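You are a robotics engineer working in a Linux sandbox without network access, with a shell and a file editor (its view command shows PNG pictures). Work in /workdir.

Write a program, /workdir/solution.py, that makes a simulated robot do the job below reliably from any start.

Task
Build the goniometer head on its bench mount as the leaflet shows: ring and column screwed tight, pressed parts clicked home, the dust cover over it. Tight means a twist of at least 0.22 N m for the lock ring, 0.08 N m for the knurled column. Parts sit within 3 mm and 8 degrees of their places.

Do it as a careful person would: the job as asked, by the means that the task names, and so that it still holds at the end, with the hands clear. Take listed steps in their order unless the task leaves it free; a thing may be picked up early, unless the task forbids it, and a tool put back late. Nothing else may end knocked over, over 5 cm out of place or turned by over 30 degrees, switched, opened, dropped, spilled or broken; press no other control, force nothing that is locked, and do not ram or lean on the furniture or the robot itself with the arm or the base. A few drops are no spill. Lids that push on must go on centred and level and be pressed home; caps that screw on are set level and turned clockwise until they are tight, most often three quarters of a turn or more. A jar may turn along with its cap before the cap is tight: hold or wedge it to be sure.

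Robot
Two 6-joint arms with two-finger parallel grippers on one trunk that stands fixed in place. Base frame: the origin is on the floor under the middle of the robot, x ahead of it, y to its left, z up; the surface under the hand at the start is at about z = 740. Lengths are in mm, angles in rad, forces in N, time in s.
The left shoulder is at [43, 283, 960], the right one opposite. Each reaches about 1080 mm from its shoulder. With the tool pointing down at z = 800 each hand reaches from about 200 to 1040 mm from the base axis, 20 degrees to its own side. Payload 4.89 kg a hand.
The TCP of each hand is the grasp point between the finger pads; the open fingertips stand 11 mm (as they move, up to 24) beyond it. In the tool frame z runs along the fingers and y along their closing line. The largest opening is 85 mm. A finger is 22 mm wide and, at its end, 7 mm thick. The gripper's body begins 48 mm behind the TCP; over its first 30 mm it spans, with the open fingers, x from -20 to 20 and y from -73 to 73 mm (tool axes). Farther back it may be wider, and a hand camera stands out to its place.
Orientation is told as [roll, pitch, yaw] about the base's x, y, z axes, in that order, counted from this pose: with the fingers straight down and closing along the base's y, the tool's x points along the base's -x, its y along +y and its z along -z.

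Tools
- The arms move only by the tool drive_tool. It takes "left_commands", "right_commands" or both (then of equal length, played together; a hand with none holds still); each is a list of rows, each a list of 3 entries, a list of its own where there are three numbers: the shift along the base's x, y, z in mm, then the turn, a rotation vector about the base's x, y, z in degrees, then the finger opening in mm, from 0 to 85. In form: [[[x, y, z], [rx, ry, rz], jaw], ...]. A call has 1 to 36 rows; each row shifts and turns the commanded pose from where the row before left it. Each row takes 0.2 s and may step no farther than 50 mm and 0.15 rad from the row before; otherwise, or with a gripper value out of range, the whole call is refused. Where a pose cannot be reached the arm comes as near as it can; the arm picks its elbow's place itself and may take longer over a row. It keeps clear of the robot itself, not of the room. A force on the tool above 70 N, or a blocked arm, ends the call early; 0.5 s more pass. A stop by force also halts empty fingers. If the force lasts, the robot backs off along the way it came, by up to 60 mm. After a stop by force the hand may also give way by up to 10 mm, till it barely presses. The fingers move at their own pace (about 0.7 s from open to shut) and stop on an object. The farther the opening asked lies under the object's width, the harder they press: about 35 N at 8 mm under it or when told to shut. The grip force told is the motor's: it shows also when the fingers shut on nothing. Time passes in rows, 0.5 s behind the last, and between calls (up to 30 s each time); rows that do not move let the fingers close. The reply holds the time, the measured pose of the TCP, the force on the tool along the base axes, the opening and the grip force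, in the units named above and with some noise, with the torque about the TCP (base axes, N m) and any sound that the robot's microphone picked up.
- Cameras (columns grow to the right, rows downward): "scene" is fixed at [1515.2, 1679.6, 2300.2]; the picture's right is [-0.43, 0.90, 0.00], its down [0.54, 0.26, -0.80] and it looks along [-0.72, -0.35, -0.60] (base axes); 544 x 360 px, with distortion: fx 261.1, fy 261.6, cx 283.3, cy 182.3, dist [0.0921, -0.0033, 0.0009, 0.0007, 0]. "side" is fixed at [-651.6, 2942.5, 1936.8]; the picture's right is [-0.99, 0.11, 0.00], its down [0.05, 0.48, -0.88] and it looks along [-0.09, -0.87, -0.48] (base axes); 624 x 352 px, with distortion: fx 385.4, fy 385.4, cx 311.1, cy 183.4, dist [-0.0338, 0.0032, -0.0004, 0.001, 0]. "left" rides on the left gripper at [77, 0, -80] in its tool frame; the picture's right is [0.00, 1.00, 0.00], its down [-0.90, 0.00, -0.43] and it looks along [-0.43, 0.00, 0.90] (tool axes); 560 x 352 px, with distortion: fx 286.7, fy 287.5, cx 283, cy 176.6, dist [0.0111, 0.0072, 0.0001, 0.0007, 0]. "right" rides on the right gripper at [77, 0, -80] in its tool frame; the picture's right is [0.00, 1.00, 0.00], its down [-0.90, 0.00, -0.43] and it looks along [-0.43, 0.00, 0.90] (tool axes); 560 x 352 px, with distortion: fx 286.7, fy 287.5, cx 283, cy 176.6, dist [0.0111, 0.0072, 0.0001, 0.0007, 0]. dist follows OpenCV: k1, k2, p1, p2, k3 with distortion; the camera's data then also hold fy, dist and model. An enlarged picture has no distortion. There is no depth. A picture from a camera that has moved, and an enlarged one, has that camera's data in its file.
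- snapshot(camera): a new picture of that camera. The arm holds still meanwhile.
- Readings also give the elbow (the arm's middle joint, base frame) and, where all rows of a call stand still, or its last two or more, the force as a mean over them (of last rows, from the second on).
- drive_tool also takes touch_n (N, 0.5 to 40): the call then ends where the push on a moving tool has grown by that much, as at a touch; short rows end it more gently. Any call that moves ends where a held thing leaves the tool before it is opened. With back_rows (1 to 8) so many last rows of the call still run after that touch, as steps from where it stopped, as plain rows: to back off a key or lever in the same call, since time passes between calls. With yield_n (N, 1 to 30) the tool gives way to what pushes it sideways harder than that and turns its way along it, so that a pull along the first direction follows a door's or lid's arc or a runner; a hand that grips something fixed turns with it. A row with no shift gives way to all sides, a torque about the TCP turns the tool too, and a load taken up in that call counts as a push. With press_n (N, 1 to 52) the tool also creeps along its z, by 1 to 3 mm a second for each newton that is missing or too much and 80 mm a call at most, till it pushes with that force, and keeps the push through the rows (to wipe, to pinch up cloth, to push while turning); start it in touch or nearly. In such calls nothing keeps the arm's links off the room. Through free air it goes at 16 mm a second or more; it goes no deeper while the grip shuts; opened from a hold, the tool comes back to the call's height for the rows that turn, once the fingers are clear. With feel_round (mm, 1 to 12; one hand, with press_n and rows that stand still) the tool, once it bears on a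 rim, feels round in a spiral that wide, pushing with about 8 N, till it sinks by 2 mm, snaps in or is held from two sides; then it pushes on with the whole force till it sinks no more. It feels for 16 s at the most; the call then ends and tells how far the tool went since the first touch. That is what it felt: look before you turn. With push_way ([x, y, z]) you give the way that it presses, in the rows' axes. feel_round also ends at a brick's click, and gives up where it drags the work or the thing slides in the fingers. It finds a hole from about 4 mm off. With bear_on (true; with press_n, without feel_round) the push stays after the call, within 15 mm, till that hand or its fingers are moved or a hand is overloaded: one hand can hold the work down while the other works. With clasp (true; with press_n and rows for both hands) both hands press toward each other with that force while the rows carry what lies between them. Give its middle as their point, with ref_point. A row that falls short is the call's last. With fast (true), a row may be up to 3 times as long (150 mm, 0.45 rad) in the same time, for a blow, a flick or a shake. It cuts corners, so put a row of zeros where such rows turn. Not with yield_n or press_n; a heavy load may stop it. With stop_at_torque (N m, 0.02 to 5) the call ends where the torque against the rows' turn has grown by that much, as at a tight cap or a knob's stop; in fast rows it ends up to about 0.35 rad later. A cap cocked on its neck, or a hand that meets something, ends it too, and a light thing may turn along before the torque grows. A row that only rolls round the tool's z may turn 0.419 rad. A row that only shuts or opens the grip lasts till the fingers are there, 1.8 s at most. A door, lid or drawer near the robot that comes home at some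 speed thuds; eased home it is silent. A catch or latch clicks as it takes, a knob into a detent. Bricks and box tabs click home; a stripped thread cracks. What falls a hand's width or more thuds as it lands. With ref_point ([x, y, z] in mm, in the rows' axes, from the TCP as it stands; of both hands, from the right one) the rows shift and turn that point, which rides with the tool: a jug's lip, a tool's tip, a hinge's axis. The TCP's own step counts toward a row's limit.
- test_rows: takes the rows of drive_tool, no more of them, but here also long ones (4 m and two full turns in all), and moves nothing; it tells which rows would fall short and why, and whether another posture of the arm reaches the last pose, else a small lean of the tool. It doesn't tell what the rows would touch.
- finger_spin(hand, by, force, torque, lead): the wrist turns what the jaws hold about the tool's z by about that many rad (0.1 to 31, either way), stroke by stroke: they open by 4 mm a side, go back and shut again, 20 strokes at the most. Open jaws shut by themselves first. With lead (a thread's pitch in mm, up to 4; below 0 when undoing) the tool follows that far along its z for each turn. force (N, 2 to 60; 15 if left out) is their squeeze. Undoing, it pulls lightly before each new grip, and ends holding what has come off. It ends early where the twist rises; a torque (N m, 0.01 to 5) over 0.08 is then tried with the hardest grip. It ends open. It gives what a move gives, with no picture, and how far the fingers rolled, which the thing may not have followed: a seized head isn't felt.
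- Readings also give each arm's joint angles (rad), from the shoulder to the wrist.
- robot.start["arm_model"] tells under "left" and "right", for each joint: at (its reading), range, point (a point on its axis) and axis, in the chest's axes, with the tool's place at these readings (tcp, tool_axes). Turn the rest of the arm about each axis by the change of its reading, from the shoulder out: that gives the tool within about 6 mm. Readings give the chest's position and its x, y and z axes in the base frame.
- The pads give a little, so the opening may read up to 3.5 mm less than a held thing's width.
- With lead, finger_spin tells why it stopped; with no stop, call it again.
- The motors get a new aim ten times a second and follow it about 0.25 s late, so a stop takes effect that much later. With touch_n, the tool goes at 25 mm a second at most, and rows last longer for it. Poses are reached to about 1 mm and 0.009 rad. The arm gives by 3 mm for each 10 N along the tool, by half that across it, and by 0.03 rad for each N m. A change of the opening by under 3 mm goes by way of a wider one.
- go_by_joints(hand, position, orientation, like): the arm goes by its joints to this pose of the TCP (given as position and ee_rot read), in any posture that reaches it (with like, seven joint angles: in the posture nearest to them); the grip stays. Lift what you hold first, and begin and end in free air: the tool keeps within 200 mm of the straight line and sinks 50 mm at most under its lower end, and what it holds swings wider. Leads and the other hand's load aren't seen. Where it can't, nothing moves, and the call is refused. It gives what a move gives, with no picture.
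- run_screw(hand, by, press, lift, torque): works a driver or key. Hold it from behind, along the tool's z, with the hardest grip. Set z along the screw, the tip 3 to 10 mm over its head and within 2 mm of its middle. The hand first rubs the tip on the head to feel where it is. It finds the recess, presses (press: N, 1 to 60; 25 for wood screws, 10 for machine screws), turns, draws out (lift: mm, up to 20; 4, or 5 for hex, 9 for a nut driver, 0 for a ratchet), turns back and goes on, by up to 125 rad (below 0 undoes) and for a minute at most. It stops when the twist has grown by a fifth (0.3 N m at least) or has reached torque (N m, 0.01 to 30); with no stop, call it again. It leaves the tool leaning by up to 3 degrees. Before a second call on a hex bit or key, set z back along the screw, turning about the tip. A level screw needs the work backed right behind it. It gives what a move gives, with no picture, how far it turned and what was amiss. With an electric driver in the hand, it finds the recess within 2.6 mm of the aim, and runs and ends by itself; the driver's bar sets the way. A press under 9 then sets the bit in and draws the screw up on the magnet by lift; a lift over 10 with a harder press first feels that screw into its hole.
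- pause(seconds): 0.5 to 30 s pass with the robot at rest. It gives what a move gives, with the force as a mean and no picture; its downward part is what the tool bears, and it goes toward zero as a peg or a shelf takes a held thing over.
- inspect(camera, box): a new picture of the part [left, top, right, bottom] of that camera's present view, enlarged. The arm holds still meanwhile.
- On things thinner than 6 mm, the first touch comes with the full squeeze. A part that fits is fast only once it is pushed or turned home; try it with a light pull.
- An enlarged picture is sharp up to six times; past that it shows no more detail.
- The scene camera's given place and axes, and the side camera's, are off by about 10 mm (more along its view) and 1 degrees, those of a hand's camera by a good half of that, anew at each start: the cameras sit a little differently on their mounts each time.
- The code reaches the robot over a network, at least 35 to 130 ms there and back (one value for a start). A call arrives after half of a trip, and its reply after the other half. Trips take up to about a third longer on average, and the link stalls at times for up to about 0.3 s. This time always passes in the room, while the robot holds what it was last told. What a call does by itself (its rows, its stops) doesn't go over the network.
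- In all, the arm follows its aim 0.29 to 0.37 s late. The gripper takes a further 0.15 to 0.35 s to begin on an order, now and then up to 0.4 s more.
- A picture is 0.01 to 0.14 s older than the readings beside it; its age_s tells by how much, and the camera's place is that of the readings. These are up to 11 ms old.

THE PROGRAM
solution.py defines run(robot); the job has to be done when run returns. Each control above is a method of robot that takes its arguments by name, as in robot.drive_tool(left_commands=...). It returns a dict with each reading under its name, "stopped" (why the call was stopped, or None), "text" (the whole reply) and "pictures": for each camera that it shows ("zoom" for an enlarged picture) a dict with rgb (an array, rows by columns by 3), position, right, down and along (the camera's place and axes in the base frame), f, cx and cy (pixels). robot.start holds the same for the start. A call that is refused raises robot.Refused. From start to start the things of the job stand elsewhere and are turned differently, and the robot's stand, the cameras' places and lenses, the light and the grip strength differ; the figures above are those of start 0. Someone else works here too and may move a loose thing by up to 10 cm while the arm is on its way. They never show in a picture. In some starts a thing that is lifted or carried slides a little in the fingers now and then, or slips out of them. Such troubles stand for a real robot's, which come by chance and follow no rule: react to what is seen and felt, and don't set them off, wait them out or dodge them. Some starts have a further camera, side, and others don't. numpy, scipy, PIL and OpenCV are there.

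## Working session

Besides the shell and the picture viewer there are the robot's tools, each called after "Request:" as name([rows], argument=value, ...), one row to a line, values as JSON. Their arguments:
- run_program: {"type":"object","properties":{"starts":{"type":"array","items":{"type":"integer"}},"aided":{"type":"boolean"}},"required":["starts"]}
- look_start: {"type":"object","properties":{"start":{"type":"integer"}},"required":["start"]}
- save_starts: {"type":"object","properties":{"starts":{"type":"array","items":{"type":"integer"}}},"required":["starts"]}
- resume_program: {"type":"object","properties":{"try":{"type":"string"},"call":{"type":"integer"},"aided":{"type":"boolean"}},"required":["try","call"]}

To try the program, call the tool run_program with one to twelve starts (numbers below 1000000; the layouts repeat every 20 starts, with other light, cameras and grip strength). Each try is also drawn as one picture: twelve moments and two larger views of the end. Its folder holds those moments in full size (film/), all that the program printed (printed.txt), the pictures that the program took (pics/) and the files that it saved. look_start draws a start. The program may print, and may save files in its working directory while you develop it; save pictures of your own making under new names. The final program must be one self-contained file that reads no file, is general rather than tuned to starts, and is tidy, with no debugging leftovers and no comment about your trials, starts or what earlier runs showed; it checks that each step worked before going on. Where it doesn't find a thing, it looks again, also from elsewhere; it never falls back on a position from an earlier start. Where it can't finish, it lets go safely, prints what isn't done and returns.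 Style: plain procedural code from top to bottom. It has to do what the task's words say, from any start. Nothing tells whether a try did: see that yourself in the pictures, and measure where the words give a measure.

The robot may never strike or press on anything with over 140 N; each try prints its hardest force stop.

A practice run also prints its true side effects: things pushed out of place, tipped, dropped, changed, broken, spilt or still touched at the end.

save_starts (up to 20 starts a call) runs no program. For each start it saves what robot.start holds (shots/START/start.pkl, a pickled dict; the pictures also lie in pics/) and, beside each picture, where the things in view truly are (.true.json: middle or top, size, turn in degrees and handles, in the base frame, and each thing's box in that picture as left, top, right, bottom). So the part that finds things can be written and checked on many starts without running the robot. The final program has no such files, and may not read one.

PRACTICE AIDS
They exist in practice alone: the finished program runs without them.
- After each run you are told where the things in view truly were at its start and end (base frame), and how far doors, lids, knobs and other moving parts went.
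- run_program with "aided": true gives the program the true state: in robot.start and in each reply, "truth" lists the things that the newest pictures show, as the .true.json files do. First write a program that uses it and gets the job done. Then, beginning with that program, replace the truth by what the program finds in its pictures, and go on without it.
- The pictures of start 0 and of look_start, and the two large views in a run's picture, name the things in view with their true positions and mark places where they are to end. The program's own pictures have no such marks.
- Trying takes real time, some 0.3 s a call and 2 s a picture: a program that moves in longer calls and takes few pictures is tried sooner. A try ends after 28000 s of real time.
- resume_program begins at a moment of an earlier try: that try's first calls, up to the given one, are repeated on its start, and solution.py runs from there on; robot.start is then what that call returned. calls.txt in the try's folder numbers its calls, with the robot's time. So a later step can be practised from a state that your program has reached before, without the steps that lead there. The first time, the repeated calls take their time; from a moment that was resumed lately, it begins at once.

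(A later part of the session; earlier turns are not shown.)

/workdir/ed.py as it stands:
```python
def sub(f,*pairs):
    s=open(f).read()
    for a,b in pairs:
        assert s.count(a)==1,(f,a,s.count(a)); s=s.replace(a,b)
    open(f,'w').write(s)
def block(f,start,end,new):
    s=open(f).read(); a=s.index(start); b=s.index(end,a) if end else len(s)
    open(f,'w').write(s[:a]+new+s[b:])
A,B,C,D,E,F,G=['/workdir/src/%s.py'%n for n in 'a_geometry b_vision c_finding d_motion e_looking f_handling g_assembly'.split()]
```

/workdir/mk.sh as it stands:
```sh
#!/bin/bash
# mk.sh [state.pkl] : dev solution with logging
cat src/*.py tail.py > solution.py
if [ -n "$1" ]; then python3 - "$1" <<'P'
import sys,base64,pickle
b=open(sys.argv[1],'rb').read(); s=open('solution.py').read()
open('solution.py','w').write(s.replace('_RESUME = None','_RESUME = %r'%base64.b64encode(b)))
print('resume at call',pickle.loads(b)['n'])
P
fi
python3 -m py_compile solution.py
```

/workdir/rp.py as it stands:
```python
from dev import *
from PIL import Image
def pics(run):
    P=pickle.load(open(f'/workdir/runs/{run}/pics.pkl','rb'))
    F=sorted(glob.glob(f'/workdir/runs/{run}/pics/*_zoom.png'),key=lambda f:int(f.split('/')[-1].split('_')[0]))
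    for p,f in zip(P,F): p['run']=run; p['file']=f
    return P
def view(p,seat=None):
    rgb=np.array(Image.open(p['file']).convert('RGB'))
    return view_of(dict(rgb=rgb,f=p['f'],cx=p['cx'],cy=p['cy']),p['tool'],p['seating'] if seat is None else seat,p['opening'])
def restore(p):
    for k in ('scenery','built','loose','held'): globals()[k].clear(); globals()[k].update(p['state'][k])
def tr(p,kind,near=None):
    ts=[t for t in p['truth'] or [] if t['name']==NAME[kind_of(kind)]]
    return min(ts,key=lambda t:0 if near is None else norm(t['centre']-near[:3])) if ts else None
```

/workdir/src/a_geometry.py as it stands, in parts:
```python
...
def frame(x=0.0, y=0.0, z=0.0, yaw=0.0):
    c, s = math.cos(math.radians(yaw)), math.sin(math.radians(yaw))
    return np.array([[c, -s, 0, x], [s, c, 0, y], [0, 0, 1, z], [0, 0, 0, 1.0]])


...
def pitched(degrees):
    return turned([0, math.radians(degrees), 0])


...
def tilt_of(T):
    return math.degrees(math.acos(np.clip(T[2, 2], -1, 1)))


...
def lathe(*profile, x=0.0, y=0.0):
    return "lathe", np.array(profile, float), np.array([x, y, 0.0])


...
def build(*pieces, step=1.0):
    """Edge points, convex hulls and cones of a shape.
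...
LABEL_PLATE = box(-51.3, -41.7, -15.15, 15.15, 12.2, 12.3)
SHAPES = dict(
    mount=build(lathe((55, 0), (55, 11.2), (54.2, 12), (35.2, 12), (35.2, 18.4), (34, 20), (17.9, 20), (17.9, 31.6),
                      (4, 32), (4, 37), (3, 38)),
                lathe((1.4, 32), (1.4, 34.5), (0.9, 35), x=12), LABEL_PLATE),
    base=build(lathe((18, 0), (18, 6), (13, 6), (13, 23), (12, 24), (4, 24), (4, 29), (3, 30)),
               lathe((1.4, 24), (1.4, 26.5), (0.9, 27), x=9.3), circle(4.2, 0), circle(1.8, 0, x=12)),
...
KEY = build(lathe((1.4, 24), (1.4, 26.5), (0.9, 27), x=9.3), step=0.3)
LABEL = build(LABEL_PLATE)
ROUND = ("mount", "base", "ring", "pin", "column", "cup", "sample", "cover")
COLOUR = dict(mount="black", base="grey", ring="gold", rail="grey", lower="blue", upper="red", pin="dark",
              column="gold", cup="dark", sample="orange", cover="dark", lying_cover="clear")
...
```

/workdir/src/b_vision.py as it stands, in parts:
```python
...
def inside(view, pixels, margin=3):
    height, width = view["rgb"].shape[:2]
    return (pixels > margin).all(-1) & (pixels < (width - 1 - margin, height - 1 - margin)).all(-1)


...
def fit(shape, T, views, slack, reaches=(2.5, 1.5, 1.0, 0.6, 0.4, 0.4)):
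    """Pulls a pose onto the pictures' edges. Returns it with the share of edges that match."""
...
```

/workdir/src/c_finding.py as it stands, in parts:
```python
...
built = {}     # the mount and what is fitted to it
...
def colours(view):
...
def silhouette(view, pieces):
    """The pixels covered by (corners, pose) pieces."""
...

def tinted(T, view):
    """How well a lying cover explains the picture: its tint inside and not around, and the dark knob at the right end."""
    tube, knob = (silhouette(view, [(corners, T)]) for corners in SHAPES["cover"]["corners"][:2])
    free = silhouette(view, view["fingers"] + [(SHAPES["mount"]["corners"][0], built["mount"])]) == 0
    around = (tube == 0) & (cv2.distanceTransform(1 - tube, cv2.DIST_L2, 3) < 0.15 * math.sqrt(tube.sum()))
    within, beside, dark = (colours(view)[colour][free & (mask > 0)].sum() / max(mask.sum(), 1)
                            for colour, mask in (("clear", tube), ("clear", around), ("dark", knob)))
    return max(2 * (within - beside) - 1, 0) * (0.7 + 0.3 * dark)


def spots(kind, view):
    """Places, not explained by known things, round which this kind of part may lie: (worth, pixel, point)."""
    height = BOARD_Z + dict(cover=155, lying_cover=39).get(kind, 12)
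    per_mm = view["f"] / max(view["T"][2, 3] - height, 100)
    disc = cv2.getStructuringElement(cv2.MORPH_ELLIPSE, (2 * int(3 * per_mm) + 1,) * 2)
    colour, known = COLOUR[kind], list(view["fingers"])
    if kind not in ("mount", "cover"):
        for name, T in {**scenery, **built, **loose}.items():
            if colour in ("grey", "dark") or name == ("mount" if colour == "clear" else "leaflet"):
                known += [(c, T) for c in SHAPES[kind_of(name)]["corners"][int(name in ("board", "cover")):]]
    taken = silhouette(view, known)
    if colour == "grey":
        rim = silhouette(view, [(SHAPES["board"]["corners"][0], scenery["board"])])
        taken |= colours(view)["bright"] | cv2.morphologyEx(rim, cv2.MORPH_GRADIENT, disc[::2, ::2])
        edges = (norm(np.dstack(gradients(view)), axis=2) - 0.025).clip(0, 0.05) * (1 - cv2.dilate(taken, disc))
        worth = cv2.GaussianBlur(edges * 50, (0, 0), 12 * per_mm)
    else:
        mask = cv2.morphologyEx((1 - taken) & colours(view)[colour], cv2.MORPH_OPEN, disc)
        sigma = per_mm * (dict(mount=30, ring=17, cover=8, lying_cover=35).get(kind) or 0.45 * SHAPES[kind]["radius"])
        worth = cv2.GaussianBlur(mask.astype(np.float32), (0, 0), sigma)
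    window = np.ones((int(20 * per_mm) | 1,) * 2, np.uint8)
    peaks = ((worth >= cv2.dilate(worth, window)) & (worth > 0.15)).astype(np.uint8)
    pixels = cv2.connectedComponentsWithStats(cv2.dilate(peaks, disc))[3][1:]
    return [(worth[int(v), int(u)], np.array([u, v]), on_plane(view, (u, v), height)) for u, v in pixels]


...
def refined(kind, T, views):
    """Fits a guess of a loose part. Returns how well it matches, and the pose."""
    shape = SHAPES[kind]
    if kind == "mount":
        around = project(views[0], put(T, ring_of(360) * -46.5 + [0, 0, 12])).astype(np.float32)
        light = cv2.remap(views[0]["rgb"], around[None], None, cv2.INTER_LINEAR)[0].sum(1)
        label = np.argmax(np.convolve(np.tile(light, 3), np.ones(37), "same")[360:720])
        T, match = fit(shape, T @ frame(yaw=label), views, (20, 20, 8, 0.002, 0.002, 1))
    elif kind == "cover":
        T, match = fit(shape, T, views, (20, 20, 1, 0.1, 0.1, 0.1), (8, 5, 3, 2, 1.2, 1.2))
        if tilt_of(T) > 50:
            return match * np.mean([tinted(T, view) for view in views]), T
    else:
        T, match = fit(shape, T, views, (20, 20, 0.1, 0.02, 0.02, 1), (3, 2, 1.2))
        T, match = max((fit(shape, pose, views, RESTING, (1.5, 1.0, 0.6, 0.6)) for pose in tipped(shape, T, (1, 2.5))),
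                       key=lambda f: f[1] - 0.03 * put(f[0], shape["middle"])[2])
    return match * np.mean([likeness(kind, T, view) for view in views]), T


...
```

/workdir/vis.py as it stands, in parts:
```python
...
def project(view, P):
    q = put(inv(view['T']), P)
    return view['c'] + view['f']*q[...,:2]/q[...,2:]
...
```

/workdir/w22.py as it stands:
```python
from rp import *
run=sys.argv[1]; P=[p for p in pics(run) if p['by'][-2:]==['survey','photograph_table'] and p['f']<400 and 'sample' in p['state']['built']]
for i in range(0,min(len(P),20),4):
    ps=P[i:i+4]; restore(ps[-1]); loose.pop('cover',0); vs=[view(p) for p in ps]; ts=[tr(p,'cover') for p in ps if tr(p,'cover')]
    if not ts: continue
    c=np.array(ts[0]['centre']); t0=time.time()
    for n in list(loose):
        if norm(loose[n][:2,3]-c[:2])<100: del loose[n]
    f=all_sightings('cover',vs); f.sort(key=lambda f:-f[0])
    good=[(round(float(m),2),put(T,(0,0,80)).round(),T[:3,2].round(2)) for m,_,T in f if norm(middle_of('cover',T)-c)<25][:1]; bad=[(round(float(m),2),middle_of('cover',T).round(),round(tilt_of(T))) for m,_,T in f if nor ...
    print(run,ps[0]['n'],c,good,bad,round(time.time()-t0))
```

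```bash
cd /workdir && export OMP_NUM_THREADS=1 OPENBLAS_NUM_THREADS=1; cat > e10.py <<'E'
exec(open('/workdir/ed.py').read())
block(C,'def tinted(','def spots(','''def tinted(T, view):
    """How well a lying cover explains its patch of the picture: its tint inside and not around."""
    tube = silhouette(view, [(SHAPES["cover"]["corners"][0], T)])
    around = (tube == 0) & (cv2.distanceTransform(1 - tube, cv2.DIST_L2, 3) < 0.15 * math.sqrt(tube.sum()))
    free = silhouette(view, view["fingers"] + [(SHAPES["mount"]["corners"][0], built["mount"])]) == 0
    within, beside = ((colours(view)["clear"] & free & mask).sum() / max(mask.sum(), 1) for mask in (tube, around))
    return max(2 * (within - beside) - 1, 0)


''')
sub(C,('''        if tilt_of(T) > 50:
            return match''','''        if tilt_of(T) > 50:
            T = max((T, T @ frame(z=141) @ pitched(180)),
                    key=lambda pose: fit(KNOB, pose, views, (3, 3, 0.1, 0.01, 0.01, 0.01), (4, 2.5, 1.5, 1.2))[1])
            return match'''))
sub(A,('''LABEL = build(LABEL_PLATE)
''','''LABEL = build(LABEL_PLATE)
KNOB = build(lathe((10, 141), (10, 160)))
'''))
E
python3 e10.py; ./mk.sh; for r in 034_start425 034_start433 034_start429; do timeout 170 python3 -u w22.py $r; done | cut -c1-130; python3 w32.py; time python3 smoke.py 19 | tail -3; cp -r src src_bak9; grep -n "FAULTS" runs/034*/log.txt; df -h . | tail -1
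```

```text
034_start425 586 [754. -59. 787.] [(0.48, array([756., -66., 782.]), array([ 1.  , -0.03, -0.  ]))] [(0.05, array([631., -38., 815
034_start425 610 [754. -59. 787.] [(0.38, array([755., -61., 784.]), array([ 1.  , -0.05,  0.  ]))] [(0.11, array([727., -52., 776
034_start425 634 [754. -59. 787.] [(0.47, array([753., -61., 785.]), array([ 1.  , -0.03,  0.03]))] [(0.2, array([727., -61., 782.
034_start425 658 [754. -59. 787.] [(0.22, array([763., -56., 777.]), array([ 0.99,  0.02, -0.17]))] [(0.14, array([730., -55., 778
034_start425 682 [754. -59. 787.] [(0.38, array([756., -61., 781.]), array([ 1.  , -0.04, -0.  ]))] [(0.09, array([605., -14., 804
034_start433 668 [754.  44. 787.] [(0.43, array([757.,  40., 783.]), array([ 1.  ,  0.06, -0.  ]))] [(0.04, array([602., 120., 815
034_start433 692 [754.  44. 787.] [(0.42, array([756.,  42., 782.]), array([ 1.  ,  0.06, -0.  ]))] [(0.13, array([616.,  53., 813
034_start433 716 [754.  44. 787.] [(0.43, array([756.,  43., 782.]), array([1.  , 0.07, 0.03]))] [(0.07, array([813., -46., 809.])
034_start433 745 [754.  44. 787.] [(0.42, array([756.,  41., 782.]), array([1.  , 0.06, 0.  ]))] [(0.15, array([ 910., -200.,  811
034_start433 769 [754.  44. 787.] [(0.31, array([757.,  49., 783.]), array([1.  , 0.09, 0.  ]))] [(0.07, array([607.,   9., 805.])
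034_start429 801 [ 715. -224.  787.] [(0.37, array([ 715., -224.,  787.]), array([ 0.89, -0.45, -0.02]))] [(0.07, array([658.,  72
034_start429 825 [ 715. -224.  787.] [(0.5, array([ 714., -224.,  786.]), array([ 0.89, -0.45,  0.01]))] [(0.05, array([598., -48.
034_start429 849 [ 715. -224.  787.] [(0.36, array([ 714., -226.,  784.]), array([ 0.89, -0.46, -0.02]))] [(0.04, array([653.,  -7
034_start429 873 [ 715. -224.  787.] [(0.38, array([ 714., -224.,  786.]), array([ 0.89, -0.46, -0.  ]))] [(0.13, array([ 890., -1
034_start429 897 [ 715. -224.  787.] [(0.34, array([ 714., -224.,  786.]), array([ 0.89, -0.46,  0.03]))] [(0.18, array([ 686., -2
780 [ 854. -282.  824.] 0 (array([ 854., -282.,  824.]), array([ 0.11, -0.03,  0.99]))
780 [ 854. -282.  824.] 180 (array([ 854., -282.,  824.]), array([ 0.11, -0.03,  0.99]))
917 [ 715. -224.  787.] 0 (array([ 714., -224.,  787.]), array([ 0.89, -0.45, -0.  ]))
917 [ 715. -224.  787.] 180 (array([ 714., -224.,  787.]), array([ 0.89, -0.45,  0.  ]))
934 [ 499. -183.  820.] 0 (array([ 499., -183.,  820.]), array([-0., -0.,  1.]))
934 [ 499. -183.  820.] 180 (array([ 499., -183.,  820.]), array([-0., -0.,  1.]))
leaflet [800.18 -45.11 740.  ]
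034_start425 ('right', [[0.26, -0.01, -0.97], [790.69, -66.9, 785.46]], [[1.0, 0.0, 0.0], [388.8, -240.0, 778.95]]) 0.7904717922210693
034_start425 ('right', [[-0.87, 0.0, -0.5], [518.03, -240.0, 781.97]], [[0.0, 0.0, 1.0], [460.0, -240.0, 740.0]]) 0.740830659866333
leaflet [807.05  49.49 740.  ]
034_start433 ('left', [[-0.0, -0.0, -1.0], [793.87, 42.76, 792.19]], [[0.0, -1.0, 0.0], [720.0, 291.2, 786.95]]) 0.7053501605987549
034_start433 ('left', [[-0.0, 0.71, -0.71], [720.0, 160.81, 789.1]], [[0.0, 0.0, 1.0], [720.0, 220.0, 748.0]]) 0.9268906116485596
column: tight at 0.18 N m
cup: pressed home, with no click heard
The head is built and covered.
runs/034_start424/log.txt:2: FAULTS 4 ['upper', 'lower', 'sample']
runs/034_start425/log.txt:2: FAULTS 5 ['rail', 'upper', 'cover']
runs/034_start426/log.txt:2: FAULTS 6 ['base', 'column', 'pin2']
runs/034_start428/log.txt:2: FAULTS 8 ['upper', 'upper', 'cup']
runs/034_start429/log.txt:2: FAULTS 9 ['lower', 'rail', 'cover']
runs/034_start431/log.txt:2: FAULTS 11 ['upper', 'column', 'sample']
runs/034_start432/log.txt:2: FAULTS 12 ['ring', 'lower', 'pin1']
runs/034_start433/log.txt:2: FAULTS 13 ['base', 'upper', 'cover']
/dev/vda        252G  3.2G   79G   4% /
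real	0m13.327s
user	0m12.008s
sys	0m0.133s
```

```bash
cd /workdir && ./mk.sh && python3 mkf.py '5:rail,upper,cover' '6:base,column,pin2' '13:base,upper,cover' '14:cup,cover' '16:sample,cover' '18:column,cover' && python3 -m py_compile solution.py
```

```text
(no output)
```

Request:
run_program(starts=[425,426,433,434,436,438], aided=true)

```text
start 425: the program ran to its end; ended at 1022 s after 664 calls; force stops 0; side effects: none; picture: runs/035_start425/film.png
truly, at the start (base frame, mm): head base middle [604.0, -155.0, 763.0], turned -88.0 degrees; lower slide middle [555.0, 192.0, 757.0], turned -112.0 degrees; upper slide middle [738.0, 268.0, 758.0], turned 137.0 degrees; orange sample pin middle [570.0, -280.0, 771.0], turned -90.0 degrees; dust cover middle [719.0, -255.0, 828.0], turned -109.0 degrees; lock ring middle [744.0, 15.0, 756.0], turned 38.0 degrees; rail plate middle [478.0, -80.0, 747.0], turned -10.0 degrees; stop pin middle [721.0, 135.0, 763.0], turned 86.0 degrees; stop pin middle [699.0, -117.0, 763.0], turned 119.0 degrees; knurled column middle [681.0, -153.0, 763.0], turned 69.0 degrees; pin cup middle [432.0, -136.0, 747.0], turned -104.0 degrees; bench mount middle [620.0, -30.0, 767.0], turned -90.0 degrees; goniometer head board middle [640.0, -30.0, 752.0], turned -90.0 degrees; goniometer head leaflet middle [893.0, -45.0, 873.0], turned -89.0 degrees
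truly, at the end (base frame, mm): head base middle [620.0, -30.0, 795.0], turned -89.0 degrees; lower slide middle [616.0, -30.0, 821.0], turned -92.0 degrees; upper slide middle [620.0, -30.0, 833.0], turned -93.0 degrees; orange sample pin middle [620.0, -30.0, 880.0], turned -84.0 degrees; dust cover middle [619.0, -31.0, 840.0], turned -111.0 degrees; lock ring middle [620.0, -30.0, 782.0], turned 17.0 degrees; rail plate middle [620.0, -26.0, 811.0], turned -90.0 degrees; stop pin middle [620.0, -9.0, 820.0], turned 10.0 degrees; stop pin middle [598.0, -30.0, 832.0], turned 104.0 degrees; knurled column middle [620.0, -30.0, 850.0], turned 83.0 degrees; pin cup middle [620.0, -30.0, 866.0], turned -104.0 degrees; bench mount middle [620.0, -30.0, 767.0], turned -90.0 degrees; goniometer head board middle [640.0, -30.0, 752.0], turned -90.0 degrees; goniometer head leaflet middle [925.0, -45.0, 873.0], turned -93.0 degrees
truly, parts that move: brown carton back top flap turns from 90 (shut) to 0 (open) degrees: 0 at the start, 0 to 0 on the way, 0 at the end; brown carton front top flap turns from 90 (shut) to 0 (open) degrees: 0 at the start, 0 to 0 on the way, 0 at the end
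ring: tight at 0.44 N m
rail: it has left the fingers
rail: clicked home
pin1: clicked home
upper: it has left the fingers
pin2: clicked home
column: tight at 0.20 N m
cup: clicked home
cover: it has left the fingers
The head is built and covered.

start 426: the program ran to its end; ended at 1288 s after 740 calls; force stops 0; side effects: none; picture: runs/035_start426/film.png
truly, at the start (base frame, mm): head base middle [769.0, 219.0, 763.0], turned -116.0 degrees; lower slide middle [565.0, 156.0, 757.0], turned 90.0 degrees; upper slide middle [495.0, 119.0, 755.0], turned 130.0 degrees; orange sample pin middle [570.0, -280.0, 771.0], turned -90.0 degrees; dust cover middle [732.0, -189.0, 828.0], turned 168.0 degrees; lock ring middle [610.0, 73.0, 756.0], turned 75.0 degrees; rail plate middle [498.0, 224.0, 753.0], turned -139.0 degrees; stop pin middle [495.0, -227.0, 746.0], turned 90.0 degrees; stop pin middle [790.0, -82.0, 746.0], turned 90.0 degrees; knurled column middle [525.0, 6.0, 763.0], turned -161.0 degrees; pin cup middle [670.0, -362.0, 747.0], turned -102.0 degrees; bench mount middle [620.0, -30.0, 767.0], turned -90.0 degrees; goniometer head board middle [640.0, -30.0, 752.0], turned -90.0 degrees; goniometer head leaflet middle [906.0, -57.0, 873.0], turned -92.0 degrees
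truly, at the end (base frame, mm): head base middle [620.0, -30.0, 795.0], turned -90.0 degrees; lower slide middle [616.0, -30.0, 821.0], turned -92.0 degrees; upper slide middle [619.0, -30.0, 833.0], turned 88.0 degrees; orange sample pin middle [619.0, -30.0, 880.0], turned -104.0 degrees; dust cover middle [620.0, -31.0, 840.0], turned 167.0 degrees; lock ring middle [620.0, -30.0, 782.0], turned 49.0 degrees; rail plate middle [620.0, -26.0, 811.0], turned -91.0 degrees; stop pin middle [598.0, -29.0, 832.0], turned 141.0 degrees; stop pin middle [620.0, -8.0, 820.0], turned 77.0 degrees; knurled column middle [619.0, -30.0, 850.0], turned -44.0 degrees; pin cup middle [619.0, -30.0, 866.0], turned -116.0 degrees; bench mount middle [620.0, -30.0, 767.0], turned -91.0 degrees; goniometer head board middle [640.0, -30.0, 752.0], turned -90.0 degrees; goniometer head leaflet middle [907.0, -57.0, 873.0], turned -92.0 degrees; teal t-shirt middle [378.0, 722.0, 764.0]; laundry basket middle [485.0, 725.0, 785.0], turned 0.0 degrees
truly, parts that move: brown carton back wall turns from 90 (shut) to 0 (open) degrees: 178 at the start, 178 to 178 on the way, 178 at the end; brown carton left wall turns from 90 (shut) to 0 (open) degrees: 2 at the start, 2 to 2 on the way, 2 at the end
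base: it has left the fingers
ring: tight at 0.49 N m
rail: clicked home
pin1: clicked home
upper: it has left the fingers
pin2: it has left the fingers
pin2: clicked home
column: it has left the fingers
column: tight at 0.19 N m
cup: it is not where it was
cup: clicked home
The head is built and covered.

start 433: the program ran to its end; ended at 1274 s after 792 calls; force stops 0; side effects: none; picture: runs/035_start433/film.png
truly, at the start (base frame, mm): head base middle [713.0, 82.0, 763.0], turned 104.0 degrees; lower slide middle [498.0, 266.0, 755.0], turned -151.0 degrees; upper slide middle [684.0, -97.0, 758.0], turned 156.0 degrees; orange sample pin middle [570.0, -230.0, 771.0], turned -90.0 degrees; dust cover middle [694.0, -350.0, 820.0], turned 52.0 degrees; lock ring middle [649.0, 187.0, 756.0], turned -21.0 degrees; rail plate middle [503.0, -84.0, 754.0], turned -11.0 degrees; stop pin middle [475.0, -228.0, 755.0], turned -33.0 degrees; stop pin middle [625.0, -135.0, 763.0], turned -156.0 degrees; knurled column middle [768.0, -240.0, 763.0], turned 27.0 degrees; pin cup middle [499.0, -191.0, 747.0], turned 52.0 degrees; bench mount middle [620.0, 20.0, 767.0], turned -90.0 degrees; goniometer head board middle [640.0, 20.0, 752.0], turned -90.0 degrees; goniometer head leaflet middle [900.0, 50.0, 873.0], turned -90.0 degrees
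truly, at the end (base frame, mm): head base middle [620.0, 20.0, 795.0], turned -92.0 degrees; lower slide middle [616.0, 20.0, 821.0], turned -91.0 degrees; upper slide middle [620.0, 20.0, 833.0], turned -93.0 degrees; orange sample pin middle [620.0, 20.0, 880.0], turned -92.0 degrees; dust cover middle [620.0, 19.0, 840.0], turned 118.0 degrees; lock ring middle [620.0, 20.0, 782.0], turned -51.0 degrees; rail plate middle [620.0, 24.0, 811.0], turned -90.0 degrees; stop pin middle [599.0, 21.0, 832.0], turned -36.0 degrees; stop pin middle [620.0, 41.0, 820.0], turned 130.0 degrees; knurled column middle [620.0, 20.0, 850.0], turned 24.0 degrees; pin cup middle [620.0, 20.0, 866.0], turned 47.0 degrees; bench mount middle [620.0, 20.0, 767.0], turned -91.0 degrees; goniometer head board middle [640.0, 20.0, 752.0], turned -90.0 degrees; goniometer head leaflet middle [923.0, 51.0, 873.0], turned -88.0 degrees
truly, parts that move: brown carton back wall turns from 90 (shut) to 0 (open) degrees: 178 at the start, 178 to 178 on the way, 178 at the end; brown carton left wall turns from 90 (shut) to 0 (open) degrees: 2 at the start, 2 to 2 on the way, 2 at the end
base: it has left the fingers
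ring: tight at 0.44 N m
rail: clicked home
pin1: clicked home
upper: it is not where it was
upper: it has left the fingers
pin2: clicked home
column: tight at 0.19 N m
cup: clicked home
cover: it has left the fingers
The head is built and covered.

start 434: the program ran to its end; ended at 1160 s after 708 calls; force stops 0; side effects: none; picture: runs/035_start434/film.png
truly, at the start (base frame, mm): head base middle [742.0, 12.0, 763.0], turned 6.0 degrees; lower slide middle [755.0, 236.0, 756.0], turned 113.0 degrees; upper slide middle [604.0, 14.0, 758.0], turned 95.0 degrees; orange sample pin middle [570.0, -330.0, 771.0], turned -90.0 degrees; dust cover middle [786.0, -343.0, 826.0], turned 179.0 degrees; lock ring middle [528.0, 102.0, 756.0], turned -1.0 degrees; rail plate middle [504.0, -260.0, 753.0], turned 97.0 degrees; stop pin middle [581.0, -232.0, 763.0], turned 126.0 degrees; stop pin middle [539.0, -109.0, 763.0], turned -117.0 degrees; knurled column middle [792.0, -217.0, 751.0], turned 95.0 degrees; pin cup middle [690.0, -283.0, 755.0], turned 65.0 degrees; bench mount middle [620.0, -80.0, 767.0], turned -90.0 degrees; goniometer head board middle [640.0, -80.0, 752.0], turned -90.0 degrees
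truly, at the end (base frame, mm): head base middle [620.0, -80.0, 795.0], turned -89.0 degrees; lower slide middle [616.0, -80.0, 821.0], turned -91.0 degrees; upper slide middle [619.0, -81.0, 833.0], turned 89.0 degrees; orange sample pin middle [619.0, -81.0, 880.0], turned -85.0 degrees; dust cover middle [620.0, -81.0, 840.0], turned 144.0 degrees; lock ring middle [620.0, -80.0, 782.0], turned -16.0 degrees; rail plate middle [620.0, -76.0, 811.0], turned -90.0 degrees; stop pin middle [620.0, -59.0, 820.0], turned 53.0 degrees; stop pin middle [598.0, -80.0, 832.0], turned -116.0 degrees; knurled column middle [619.0, -81.0, 850.0], turned 112.0 degrees; pin cup middle [619.0, -81.0, 866.0], turned -10.0 degrees; bench mount middle [620.0, -80.0, 767.0], turned -91.0 degrees; goniometer head board middle [640.0, -80.0, 752.0], turned -90.0 degrees; goniometer head leaflet middle [931.0, -80.0, 873.0], turned -90.0 degrees
ring: tight at 0.46 N m
rail: clicked home
lower: it is not where it was
pin1: clicked home
pin2: clicked home
column: tight at 0.18 N m
cup: it has left the fingers
cup: clicked home
cover: it has left the fingers
The head is built and covered.

start 436: the program ran to its end; ended at 1113 s after 654 calls; force stops 0; side effects: none; picture: runs/035_start436/film.png
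truly, at the start (base frame, mm): head base middle [594.0, 164.0, 763.0], turned -169.0 degrees; lower slide middle [749.0, 243.0, 757.0], turned 56.0 degrees; upper slide middle [391.0, 108.0, 750.0], turned 60.0 degrees; orange sample pin middle [570.0, -280.0, 771.0], turned -90.0 degrees; dust cover middle [579.0, -407.0, 820.0], turned -1.0 degrees; lock ring middle [673.0, 186.0, 756.0], turned 146.0 degrees; rail plate middle [733.0, -123.0, 755.0], turned -75.0 degrees; stop pin middle [486.0, -105.0, 746.0], turned -89.0 degrees; knurled column middle [479.0, 58.0, 755.0], turned -83.0 degrees; pin cup middle [518.0, 37.0, 755.0], turned 19.0 degrees; bench mount middle [620.0, -30.0, 767.0], turned -90.0 degrees; goniometer head board middle [640.0, -30.0, 752.0], turned -90.0 degrees; goniometer head leaflet middle [890.0, -86.0, 873.0], turned -89.0 degrees
truly, at the end (base frame, mm): head base middle [620.0, -31.0, 795.0], turned -89.0 degrees; lower slide middle [617.0, -30.0, 821.0], turned -92.0 degrees; upper slide middle [621.0, -31.0, 833.0], turned 88.0 degrees; orange sample pin middle [621.0, -31.0, 880.0], turned 84.0 degrees; dust cover middle [620.0, -31.0, 840.0], turned 91.0 degrees; lock ring middle [620.0, -30.0, 782.0], turned 133.0 degrees; rail plate middle [621.0, -27.0, 811.0], turned -91.0 degrees; stop pin middle [621.0, -9.0, 820.0], turned 38.0 degrees; stop pin middle [599.0, -30.0, 832.0], turned -79.0 degrees; knurled column middle [621.0, -31.0, 850.0], turned -83.0 degrees; pin cup middle [621.0, -31.0, 866.0], turned 20.0 degrees; bench mount middle [620.0, -30.0, 767.0], turned -90.0 degrees; goniometer head board middle [640.0, -30.0, 752.0], turned -90.0 degrees; goniometer head leaflet middle [906.0, -87.0, 873.0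], turned -92.0 degrees
truly, parts that move: brown carton back top flap turns from 90 (shut) to 0 (open) degrees: 0 at the start, 0 to 0 on the way, 0 at the end; brown carton front top flap turns from 90 (shut) to 0 (open) degrees: 0 at the start, 0 to 0 on the way, 0 at the end; brown carton left top flap turns from 90 (shut) to 0 (open) degrees: 0 at the start, 0 to 0 on the way, 0 at the end
ring: tight at 0.41 N m
rail: clicked home
pin1: clicked home
pin2: it has slid in the fingers
pin2: clicked home
column: tight at 0.19 N m
cup: clicked home
sample: it has left the fingers
cover: it has left the fingers
The head is built and covered.

start 438: the program ran to its end; ended at 701 s after 498 calls; force stops 0; side effects: none; picture: runs/035_start438/film.png
truly, at the start (base frame, mm): head base middle [752.0, -121.0, 763.0], turned -8.0 degrees; lower slide middle [581.0, 316.0, 757.0], turned -70.0 degrees; orange sample pin middle [620.0, -230.0, 771.0], turned -90.0 degrees; dust cover middle [781.0, -264.0, 828.0], turned -169.0 degrees; lock ring middle [549.0, 29.0, 754.0], turned 169.0 degrees; rail plate middle [782.0, 26.0, 755.0], turned -43.0 degrees; stop pin middle [653.0, -81.0, 763.0], turned 44.0 degrees; stop pin middle [851.0, -269.0, 755.0], turned 136.0 degrees; knurled column middle [615.0, -308.0, 755.0], turned 16.0 degrees; pin cup middle [505.0, -145.0, 747.0], turned 55.0 degrees; bench mount middle [670.0, 20.0, 767.0], turned -90.0 degrees; goniometer head board middle [690.0, 20.0, 752.0], turned -90.0 degrees; goniometer head leaflet middle [947.0, 35.0, 873.0], turned -88.0 degrees
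truly, at the end (base frame, mm): head base middle [670.0, 20.0, 795.0], turned -90.0 degrees; lower slide middle [667.0, 20.0, 821.0], turned -90.0 degrees; upper slide middle [671.0, 19.0, 833.0], turned -90.0 degrees; orange sample pin middle [620.0, -230.0, 771.0], turned -90.0 degrees; dust cover middle [781.0, -264.0, 828.0], turned -169.0 degrees; lock ring middle [670.0, 20.0, 782.0], turned 151.0 degrees; rail plate middle [670.0, 24.0, 811.0], turned -90.0 degrees; stop pin middle [670.0, 41.0, 820.0], turned -14.0 degrees; stop pin middle [851.0, -269.0, 755.0], turned 136.0 degrees; knurled column middle [615.0, -308.0, 755.0], turned 16.0 degrees; pin cup middle [505.0, -145.0, 747.0], turned 55.0 degrees; bench mount middle [670.0, 20.0, 767.0], turned -90.0 degrees; goniometer head board middle [690.0, 20.0, 752.0], turned -90.0 degrees
truly, parts that move: brown carton back bottom flap turns from 90 (shut) to 0 (open) degrees: 0 at the start, 0 to 0 on the way, 0 at the end; brown carton back wall turns from 90 (shut) to 0 (open) degrees: 178 at the start, 178 to 178 on the way, 178 at the end; brown carton left bottom flap turns from 90 (shut) to 0 (open) degrees: 0 at the start, 0 to 0 on the way, 0 at the end
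ring: tight at 0.46 N m
rail: clicked home
pin1: clicked home
pin2: there is no place to look from
pin2: there is no place to look from
pin2: there is no place to look from
Stopped: LookupError('pin2')
Not done: pin2, column, cup, sample, cover
```

```bash
cd /workdir && cat src/*.py > solution.py; grep -vE "^ #" runs/035_start438/log.txt | cut -c1-220 | awk '/^@fit_on base/{s=1} /^@fit_on pin2/{s=0} !s' | head -90; cat tail.py | head -70
```

```text
@get_bearings 
 FAULTS 18 ['column', 'cover']
 @calibrate_camera left
  #25 t15 r6 d[-7.0 -220.0 0.0] r[0 0 -0] j85  > [429.8 -419.4 1060.6]  F[0.4 -1.1 -0.2] Mz0.00 op85.4/0 
  #26 t18 l8 d[152.9 -49.1 -52.0] r[0 0 0] j85  > [589.2 150.2 1009.3]  F[0.2 -0.7 -0.4] Mz-0.02 op85.2/0 
  #27 pic left ['calibrate_camera', 'look_at']
  #28 t20 l8 d[100.0 -130.0 0.0] r[0 0 0] j85  > [689.6 20.7 1007.7]  F[-0.1 -0.7 -0.1] Mz-0.02 op85.2/0 
  #29 pic left ['calibrate_camera', 'look_at']
  #30 t22 l7 d[-10.0 -130.0 0.0] r[0 0 0] j85  > [678.9 -109.7 1007.5]  F[0.2 -0.5 0.3] Mz0.00 op85.2/0 
  #31 pic left ['calibrate_camera', 'look_at']
  #32 t25 l12 d[0.0 130.0 -155.0] r[0 0 60] j85  > [679.3 20.7 853.7]  F[0.5 0.1 -0.4] Mz-0.06 op85.2/0 
  #33 pic left ['calibrate_camera', 'look_at']
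  #34 t29 l16 d[0.0 0.0 -20.0] r[0 0 -90] j85  > [680.4 20.2 833.1]  F[-0.3 1.1 -0.3] Mz-0.03 op85.2/0 
  #35 pic left ['calibrate_camera', 'look_at']
  #36 t33 l16 d[0.0 0.0 0.0] r[0 0 -90] j85  > [680.3 20.2 832.5]  F[-0.5 -0.3 0.7] Mz0.01 op85.2/0 
  #37 pic left ['calibrate_camera', 'look_at']
 =calibrate_camera True [2.0 -9.1 -3.2] [-0.12 -0.49 0.18] mount [669.8 20.3 748.0] y-0.1 t0.0 ERR[-0.2 0.3 0.0] dyaw-0.1 tilt0/0 cpu1
 @calibrate_camera right
  #38 t39 l20 d[-249.9 399.1 227.0] r[0 0 120] j85  > [429.6 419.4 1059.8]  F[0.1 0.1 0.7] Mz0.00 op85.2/0 
  #39 t42 r12 d[149.8 310.3 -52.0] r[0 0 -0] j85  > [579.3 -109.6 1009.1]  F[-0.6 0.7 -1.0] Mz0.00 op85.4/0 
  #40 pic right ['calibrate_camera', 'look_at']
  #41 t44 r8 d[100.0 130.0 0.0] r[0 0 -0] j85  > [678.7 20.3 1009.0]  F[-0.1 -0.9 0.6] Mz0.00 op85.4/0 
  #42 pic right ['calibrate_camera', 'look_at']
  #43 t47 r7 d[-10.0 130.0 0.0] r[0 0 -0] j85  > [668.1 149.0 1008.0]  F[-0.4 0.4 -0.4] Mz-0.03 op85.4/0 
  #44 pic right ['calibrate_camera', 'look_at']
  #45 t50 r12 d[0.0 -130.0 -155.0] r[0 -0 -60] j85  > [668.8 19.7 853.4]  F[-0.5 0.1 0.7] Mz-0.01 op85.4/0 
  #46 pic right ['calibrate_camera', 'look_at']
  #47 t54 r16 d[0.0 -0.0 -20.0] r[0 0 90] j85  > [669.4 20.2 833.1]  F[1.0 0.6 0.0] Mz-0.01 op85.4/0 
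  #48 pic right ['calibrate_camera', 'look_at']
  #49 t58 r16 d[0.0 0.0 0.0] r[0 0 90] j85  > [669.2 20.3 832.8]  F[0.5 0.5 -0.3] Mz-0.02 op85.4/0 
  #50 pic right ['calibrate_camera', 'look_at']
 =calibrate_camera True [0.2 -2.3 4.8] [-0.13 -0.09 0.04] mount [669.9 20.3 748.0] y-0.1 t0.0 ERR[-0.1 0.3 0.0] dyaw-0.1 tilt0/0 cpu1
=get_bearings True mount [669.9 20.3 748.0] y-0.1 t0.0 leaflet [855.1 32.1 740.0] y1.6 t0.0 | cover [784.3 -262.6 744.0] y0.0 t1.0  | sample [619.9 -229.2 760.0] y-0.8 t0.0  | lower [585.0 317.2 748.0] y19.7 t0.0  | uppe
@fit_on pin2 t471 call 280
 @identify pin [792.3 -1.6 753.9] y140.0 t89.8
  #281 t476 l19 d[49.2 -89.3 102.0] r[0 -0 -90] j85  > [721.1 -79.1 990.0]  F[-0.7 -0.1 0.5] Mz-0.04 op85.0/0 
  #282 pic left ['view_from_above', 'look_at']
  #283 t478 l8 d[90.0 120.0 0.0] r[0 0 -0] j85  > [811.0 39.7 988.7]  F[0.1 0.1 -1.1] Mz0.03 op85.0/0 
  #284 pic left ['view_from_above', 'look_at']
 =identify None cpu3
 @identify pin [499.7 -144.1 740.0] y-32.4 t0.0
  #285 t485 l14 d[-379.5 379.5 70.0] r[0 0 0] j85  > [430.8 420.2 1060.0]  F[-0.5 -0.5 0.3] Mz0.02 op85.0/0 
  #286 t488 r13 d[9.7 365.9 -70.0] r[-0 0 0] j85  > [439.7 -53.9 988.6]  F[0.5 0.0 -0.2] Mz-0.03 op85.0/0 
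  #287 pic right ['view_from_above', 'look_at']
  #288 t490 r8 d[90.0 -120.0 0.0] r[-0 0 -0] j85  > [529.2 -174.1 989.2]  F[0.7 -0.5 0.3] Mz0.01 op85.0/0 
  #289 pic right ['view_from_above', 'look_at']
 =identify None cpu3
 @identify pin [791.9 -0.9 748.0] y2.6 t0.0
  #290 t496 r12 d[202.2 263.2 0.0] r[-0 0 -0] j85  > [731.4 89.6 990.0]  F[-0.1 -0.1 0.1] Mz0.04 op85.0/0 
  #291 pic right ['view_from_above', 'look_at']
  #292 t499 r8 d[90.0 -120.0 0.0] r[-0 0 -0] j85  > [822.2 -30.2 988.8]  F[-1.1 -0.8 0.4] Mz-0.02 op85.0/0 
  #293 pic right ['view_from_above', 'look_at']
 =identify None cpu3
 @survey 
  #294 t505 r10 d[-79.9 -219.1 70.0] r[-0 0 -0] j85  > [741.4 -249.5 1059.3]  F[0.2 0.0 0.2] Mz0.00 op85.0/0 
  #295 t508 l14 d[312.0 -270.0 0.0] r[0 0 0] j85  > [742.7 150.8 1061.6]  F[-0.3 0.2 0.3] Mz0.05 op85.0/0 
  #296 pic left ['survey', 'photograph_table']
  #297 pic left ['survey', 'photograph_table']
  #298 pic left ['survey', 'photograph_table']
  #299 pic left ['survey', 'photograph_table']
  #300 pic left ['survey', 'photograph_table']
  #301 pic right ['survey', 'photograph_table']
  #302 pic right ['survey', 'photograph_table']
  #303 pic right ['survey', 'photograph_table']
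  #304 pic right ['survey', 'photograph_table']
  #305 pic right ['survey', 'photograph_table']
  #306 t512 l10 d[-250.0 0.0 0.0] r[0 0 0] j85  > [492.7 150.8 1060.5]  F[-0.2 -0.1 -0.6] Mz0.00 op85.0/0 
  #307 t514 r10 d[-250.0 0.0 0.0] r[-0 0 -0] j85  > [491.8 -249.6 1057.8]  F[0.9 -0.4 -0.8] Mz0.01 op85.0/0 
  #308 pic left ['survey', 'photograph_table']
  #309 pic left ['survey', 'photograph_table']
  #310 pic left ['survey', 'photograph_table']
  #311 pic left ['survey', 'photograph_table']
  #312 pic left ['survey', 'photograph_table']
  #313 pic right ['survey', 'photograph_table']
  #314 pic right ['survey', 'photograph_table']
  #315 pic right ['survey', 'photograph_table']
  #316 pic right ['survey', 'photograph_table']
  #317 pic right ['survey', 'photograph_table']
 =survey cover [781.8 -264.1 746.9] y-0.0 t0.3  | sample [620.1 -229.0 760.0] y-14.2 t0.0  | column [615.4 -307.7 740.0] y0.6 t0.0  | cup [503.8 -145.8 740.0] y-2.9 t0.0  cpu7
 @identify pin [508.0 -129.3 745.9] y-95.9 t89.8
  #318 t524 l8 d[-62.0 270.0 0.0] r[0 0 0] j85  > [430.2 419.9 1060.6]  F[-0.5 0.0 0.2] Mz-0.03 op85.0/0 
  #319 t526 r9 d[-46.9 193.3 -70.0] r[-0 0 -0] j85  > [444.7 -56.7 988.3]  F[0.4 0.2 -0.1] Mz-0.01 op85.0/0 
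  #320 pic right ['view_from_above', 'look_at']
  #321 t529 r8 d[90.0 -120.0 0.0] r[-0 0 -0] j85  > [535.1 -175.9 989.8]  F[0.4 0.1 -0.9] Mz0.00 op85.0/0 
  #322 pic right ['view_from_above', 'look_at']
 =identify cup [504.7 -144.8 740.0] y7.1 t0.0 ERR[-0.3 0.2 -0.0] dyaw-137.9 tilt0/0 cpu1
 @survey 
  #323 t532 r9 d[171.9 46.7 70.0] r[-0 0 -0] j85  > [705.9 -129.3 1059.0]  F[0.2 0.5 0.0] Mz0.02 op85.0/0 
  #324 t535 l12 d[277.0 -150.0 0.0] r[0 0 0] j85  > [706.7 268.7 1059.9]  F[-0.7 -0.4 -0.1] Mz0.01 op85.0/0 
  #325 pic left ['survey', 'photograph_table']


# ================================================================ DEV ONLY
import pickle as _pk, time as _tm, traceback as _tb, copy as _cp, base64 as _b64
np.set_printoptions(precision=1, suppress=True, linewidth=220)
_D = dict(n=0, depth=0, pics=[], f=None, cur='')
_NAME={'base':'head base','ring':'lock ring','rail':'rail plate','lower':'lower slide','upper':'upper slide','pin':'stop pin','column':'knurled column','cup':'pin cup','sample':'orange sample pin','cover':'dust cover','mount':'bench mount'}
def _log(*a):
    if _D['f'] is None: _D['f'] = open('log.txt', 'w')
    _D['f'].write(' ' * _D['depth'] + ' '.join(str(x) for x in a) + '\n'); _D['f'].flush()
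def _v(x, p=1): return '[' + ' '.join(('%.*f' % (p, k)).replace('-0.0 ', '0 ') for k in x) + ']'
def _p(T): return '%s y%.1f t%.1f' % (_v(T[:3, 3]), yaw_of(T), tilt_of(T))
def _err(name, T):
    k = kind_of(name); P = SHAPES[k]['points']; c = put(T, (P.min(0) + P.max(0)) / 2)
    ts = [t for t in now.get('truth') or [] if t['name'] == _NAME[k]]
    if not ts: return ''
    t = min(ts, key=lambda t: norm(c - t['centre']))
    return 'ERR%s dyaw%.1f tilt%.0f/%s' % (_v(c - t['centre']), wrapped(yaw_of(T) - t['yaw'] - 90), tilt_of(T), t.get('tilt'))
_ask = ask
_LIMIT = 2300
def ask(control, **a):
    _D['n'] += 1
    if now['clock'] > _LIMIT: raise TimeoutError('dev limit')
    try: _ask(control, **a)
    except Setback: 
        _log('#%d LOST' % _D['n'], now['text'][-200:].replace('\n', ' | ')); raise
    if control == 'inspect': return
    hand = next((h for h in SIDE if h + '_commands' in a), held.get('hand', _D.get('hand', 'left'))); _D['hand'] = hand
    s = ''
    if control == 'drive_tool':
        rows = a[hand + '_commands']
        s = '%s%d d%s r%s j%.0f ' % (hand[0], len(rows), _v(np.sum([r[0] for r in rows], 0)), _v(np.sum([r[1] for r in rows], 0), 0), rows[-1][2])
        s += ' '.join('%s=%s' % kv for kv in a.items() if 'commands' not in kv[0] and kv[0] != 'push_way')
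    else: s = control
    extra = [l for l in now['text'].split('\n') if l and not l.startswith(('left_', 'right_', 'clock', 'chest', 'truth')) and 'joints allow' not in l]
    extra = ' '.join(extra).replace('the force on the tool changed by as much as was asked', 'TOUCH')
    if 'TOUCH' in extra: extra = 'TOUCH' + (' snap' if 'snap' in extra else '')
    part = ''
    if held.get('hand') == hand and _D['cur'] in SEATS and SEATS[_D['cur']][0] in built:
        o = put(inv(seat_of(_D['cur'])), (pose_of(hand) @ held['pose'])[:3, 3])
        if norm(o) < 60: part = 'P' + _v(o)
    _log('#%d t%.0f' % (_D['n'], now['clock']), s, '>', _v(now[hand + '_position']), part, 'F' + _v(now[hand + '_contact_force']), 'Mz%.2f' % now[hand + '_moment'][2], 'op%.1f/%.0f' % (now[hand + '_opening'], now[hand + '_grip_force']), extra[:170])
_picture = picture
def picture(hand, box):
    v = _picture(hand, box)
    _D['pics'].append(dict(n=_D['n'], hand=hand, f=v['f'], cx=v['centre'][0] + 0.5, cy=v['centre'][1] + 0.5, tool=pose_of(hand), opening=now[hand + '_opening'], seating=seating[hand].copy(),
        state=_cp.deepcopy(dict(scenery=scenery, built=built, loose=loose, held=held)), truth=now.get('truth'), by=[f.name for f in _tb.extract_stack()[:-1] if f.name not in ('w', 'run', '<module>')][-4:], cur=_D['cur']))
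    _log('#%d pic' % _D['n'], hand, _D['pics'][-1]['by'][-2:])
    return v
def _wrap(name, before=lambda *a, **k: '', after=lambda r, *a, **k: r):
    f = globals()[name]
    def w(*a, **k):
        _log('@' + name, before(*a, **k)); _D['depth'] += 1; t0 = _tm.process_time()
        try: r = f(*a, **k)
        except Exception as e:
            _D['depth'] -= 1; _log('!' + name, repr(e)); raise
        _D['depth'] -= 1
        _log('=' + name, after(r, *a, **k), 'cpu%.0f' % (_tm.process_time() - t0)); return r
    globals()[name] = w
def _stock(): return ' | '.join('%s %s %s' % (n, _p(T), '') for n, T in loose.items())
def _heldinfo():
    if not held: return ''
    return 'held %s %s' % (_v(held['pose'][:3, 3]), _v(np.degrees(rotation_of(held['pose'] @ inv(_D.get('hp', held['pose'])))))) + ' ' + _err(held['name'], pose_of(held['hand']) @ held['pose'])
def _plan(c, name, *a):
    if not c: return None
    hand, grip, w, o, goal = c
    return '%s w%d+%d tip%s yaw%d/%d lean%d/%d' % (hand, w, o - w, _v(put(grip, [0, 0, fingertip(w)])), yaw_of(loose[name] @ grip @ DOWN), yaw_of(goal @ grip @ DOWN), tilt_of(loose[name] @ grip @ DOWN), tilt_of(goal @ grip @ DOWN))
def _fit_on(name):
    _D['cur'] = name
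    _pk.dump(dict(n=_D['n'], scenery=scenery, built=built, loose=loose, aim=aim, jaw=jaw, seating=seating, leads=leads, false_leads=false_leads,
```

```bash
cd /workdir && export OMP_NUM_THREADS=1 OPENBLAS_NUM_THREADS=1; cat > w34.py <<'E'
from rp import *
run='035_start438'; c=np.array([851,-269,755.]); ims=[]
for p in pics(run):
    if 'file' not in p or not ('photograph_table' in p['by'] or 'view_from_above' in p['by']): continue
    if p['f']>400 and 'photograph_table' in p['by']: continue
    v=view(p); u=project(v,c)
    if not inside(v,u): continue
    r=int(45*v['f']/norm(c-v['T'][:3,3])); im=cv2.getRectSubPix(v['rgb'],(2*r,2*r),tuple(map(float,u)))
    im=cv2.resize(im[::-1,::-1,::-1],(200,200)).copy(); cv2.putText(im,'%d %d,%d'%(p['n'],*u),(2,14),0,.5,(0,0,255)); cv2.putText(im,'%d %d %s'%(*p['tool'][:2,3],p['by'][-1][:5]),(2,194),0,.5,(0,0,255)); ims.append(im)
ims+=[ims[0]*0]*(-len(ims)%7)
cv2.imwrite('v.png',np.vstack([np.hstack(ims[i:i+7]) for i in range(0,len(ims),7)]))
E
python3 w34.py
```

```text
(no output)
```

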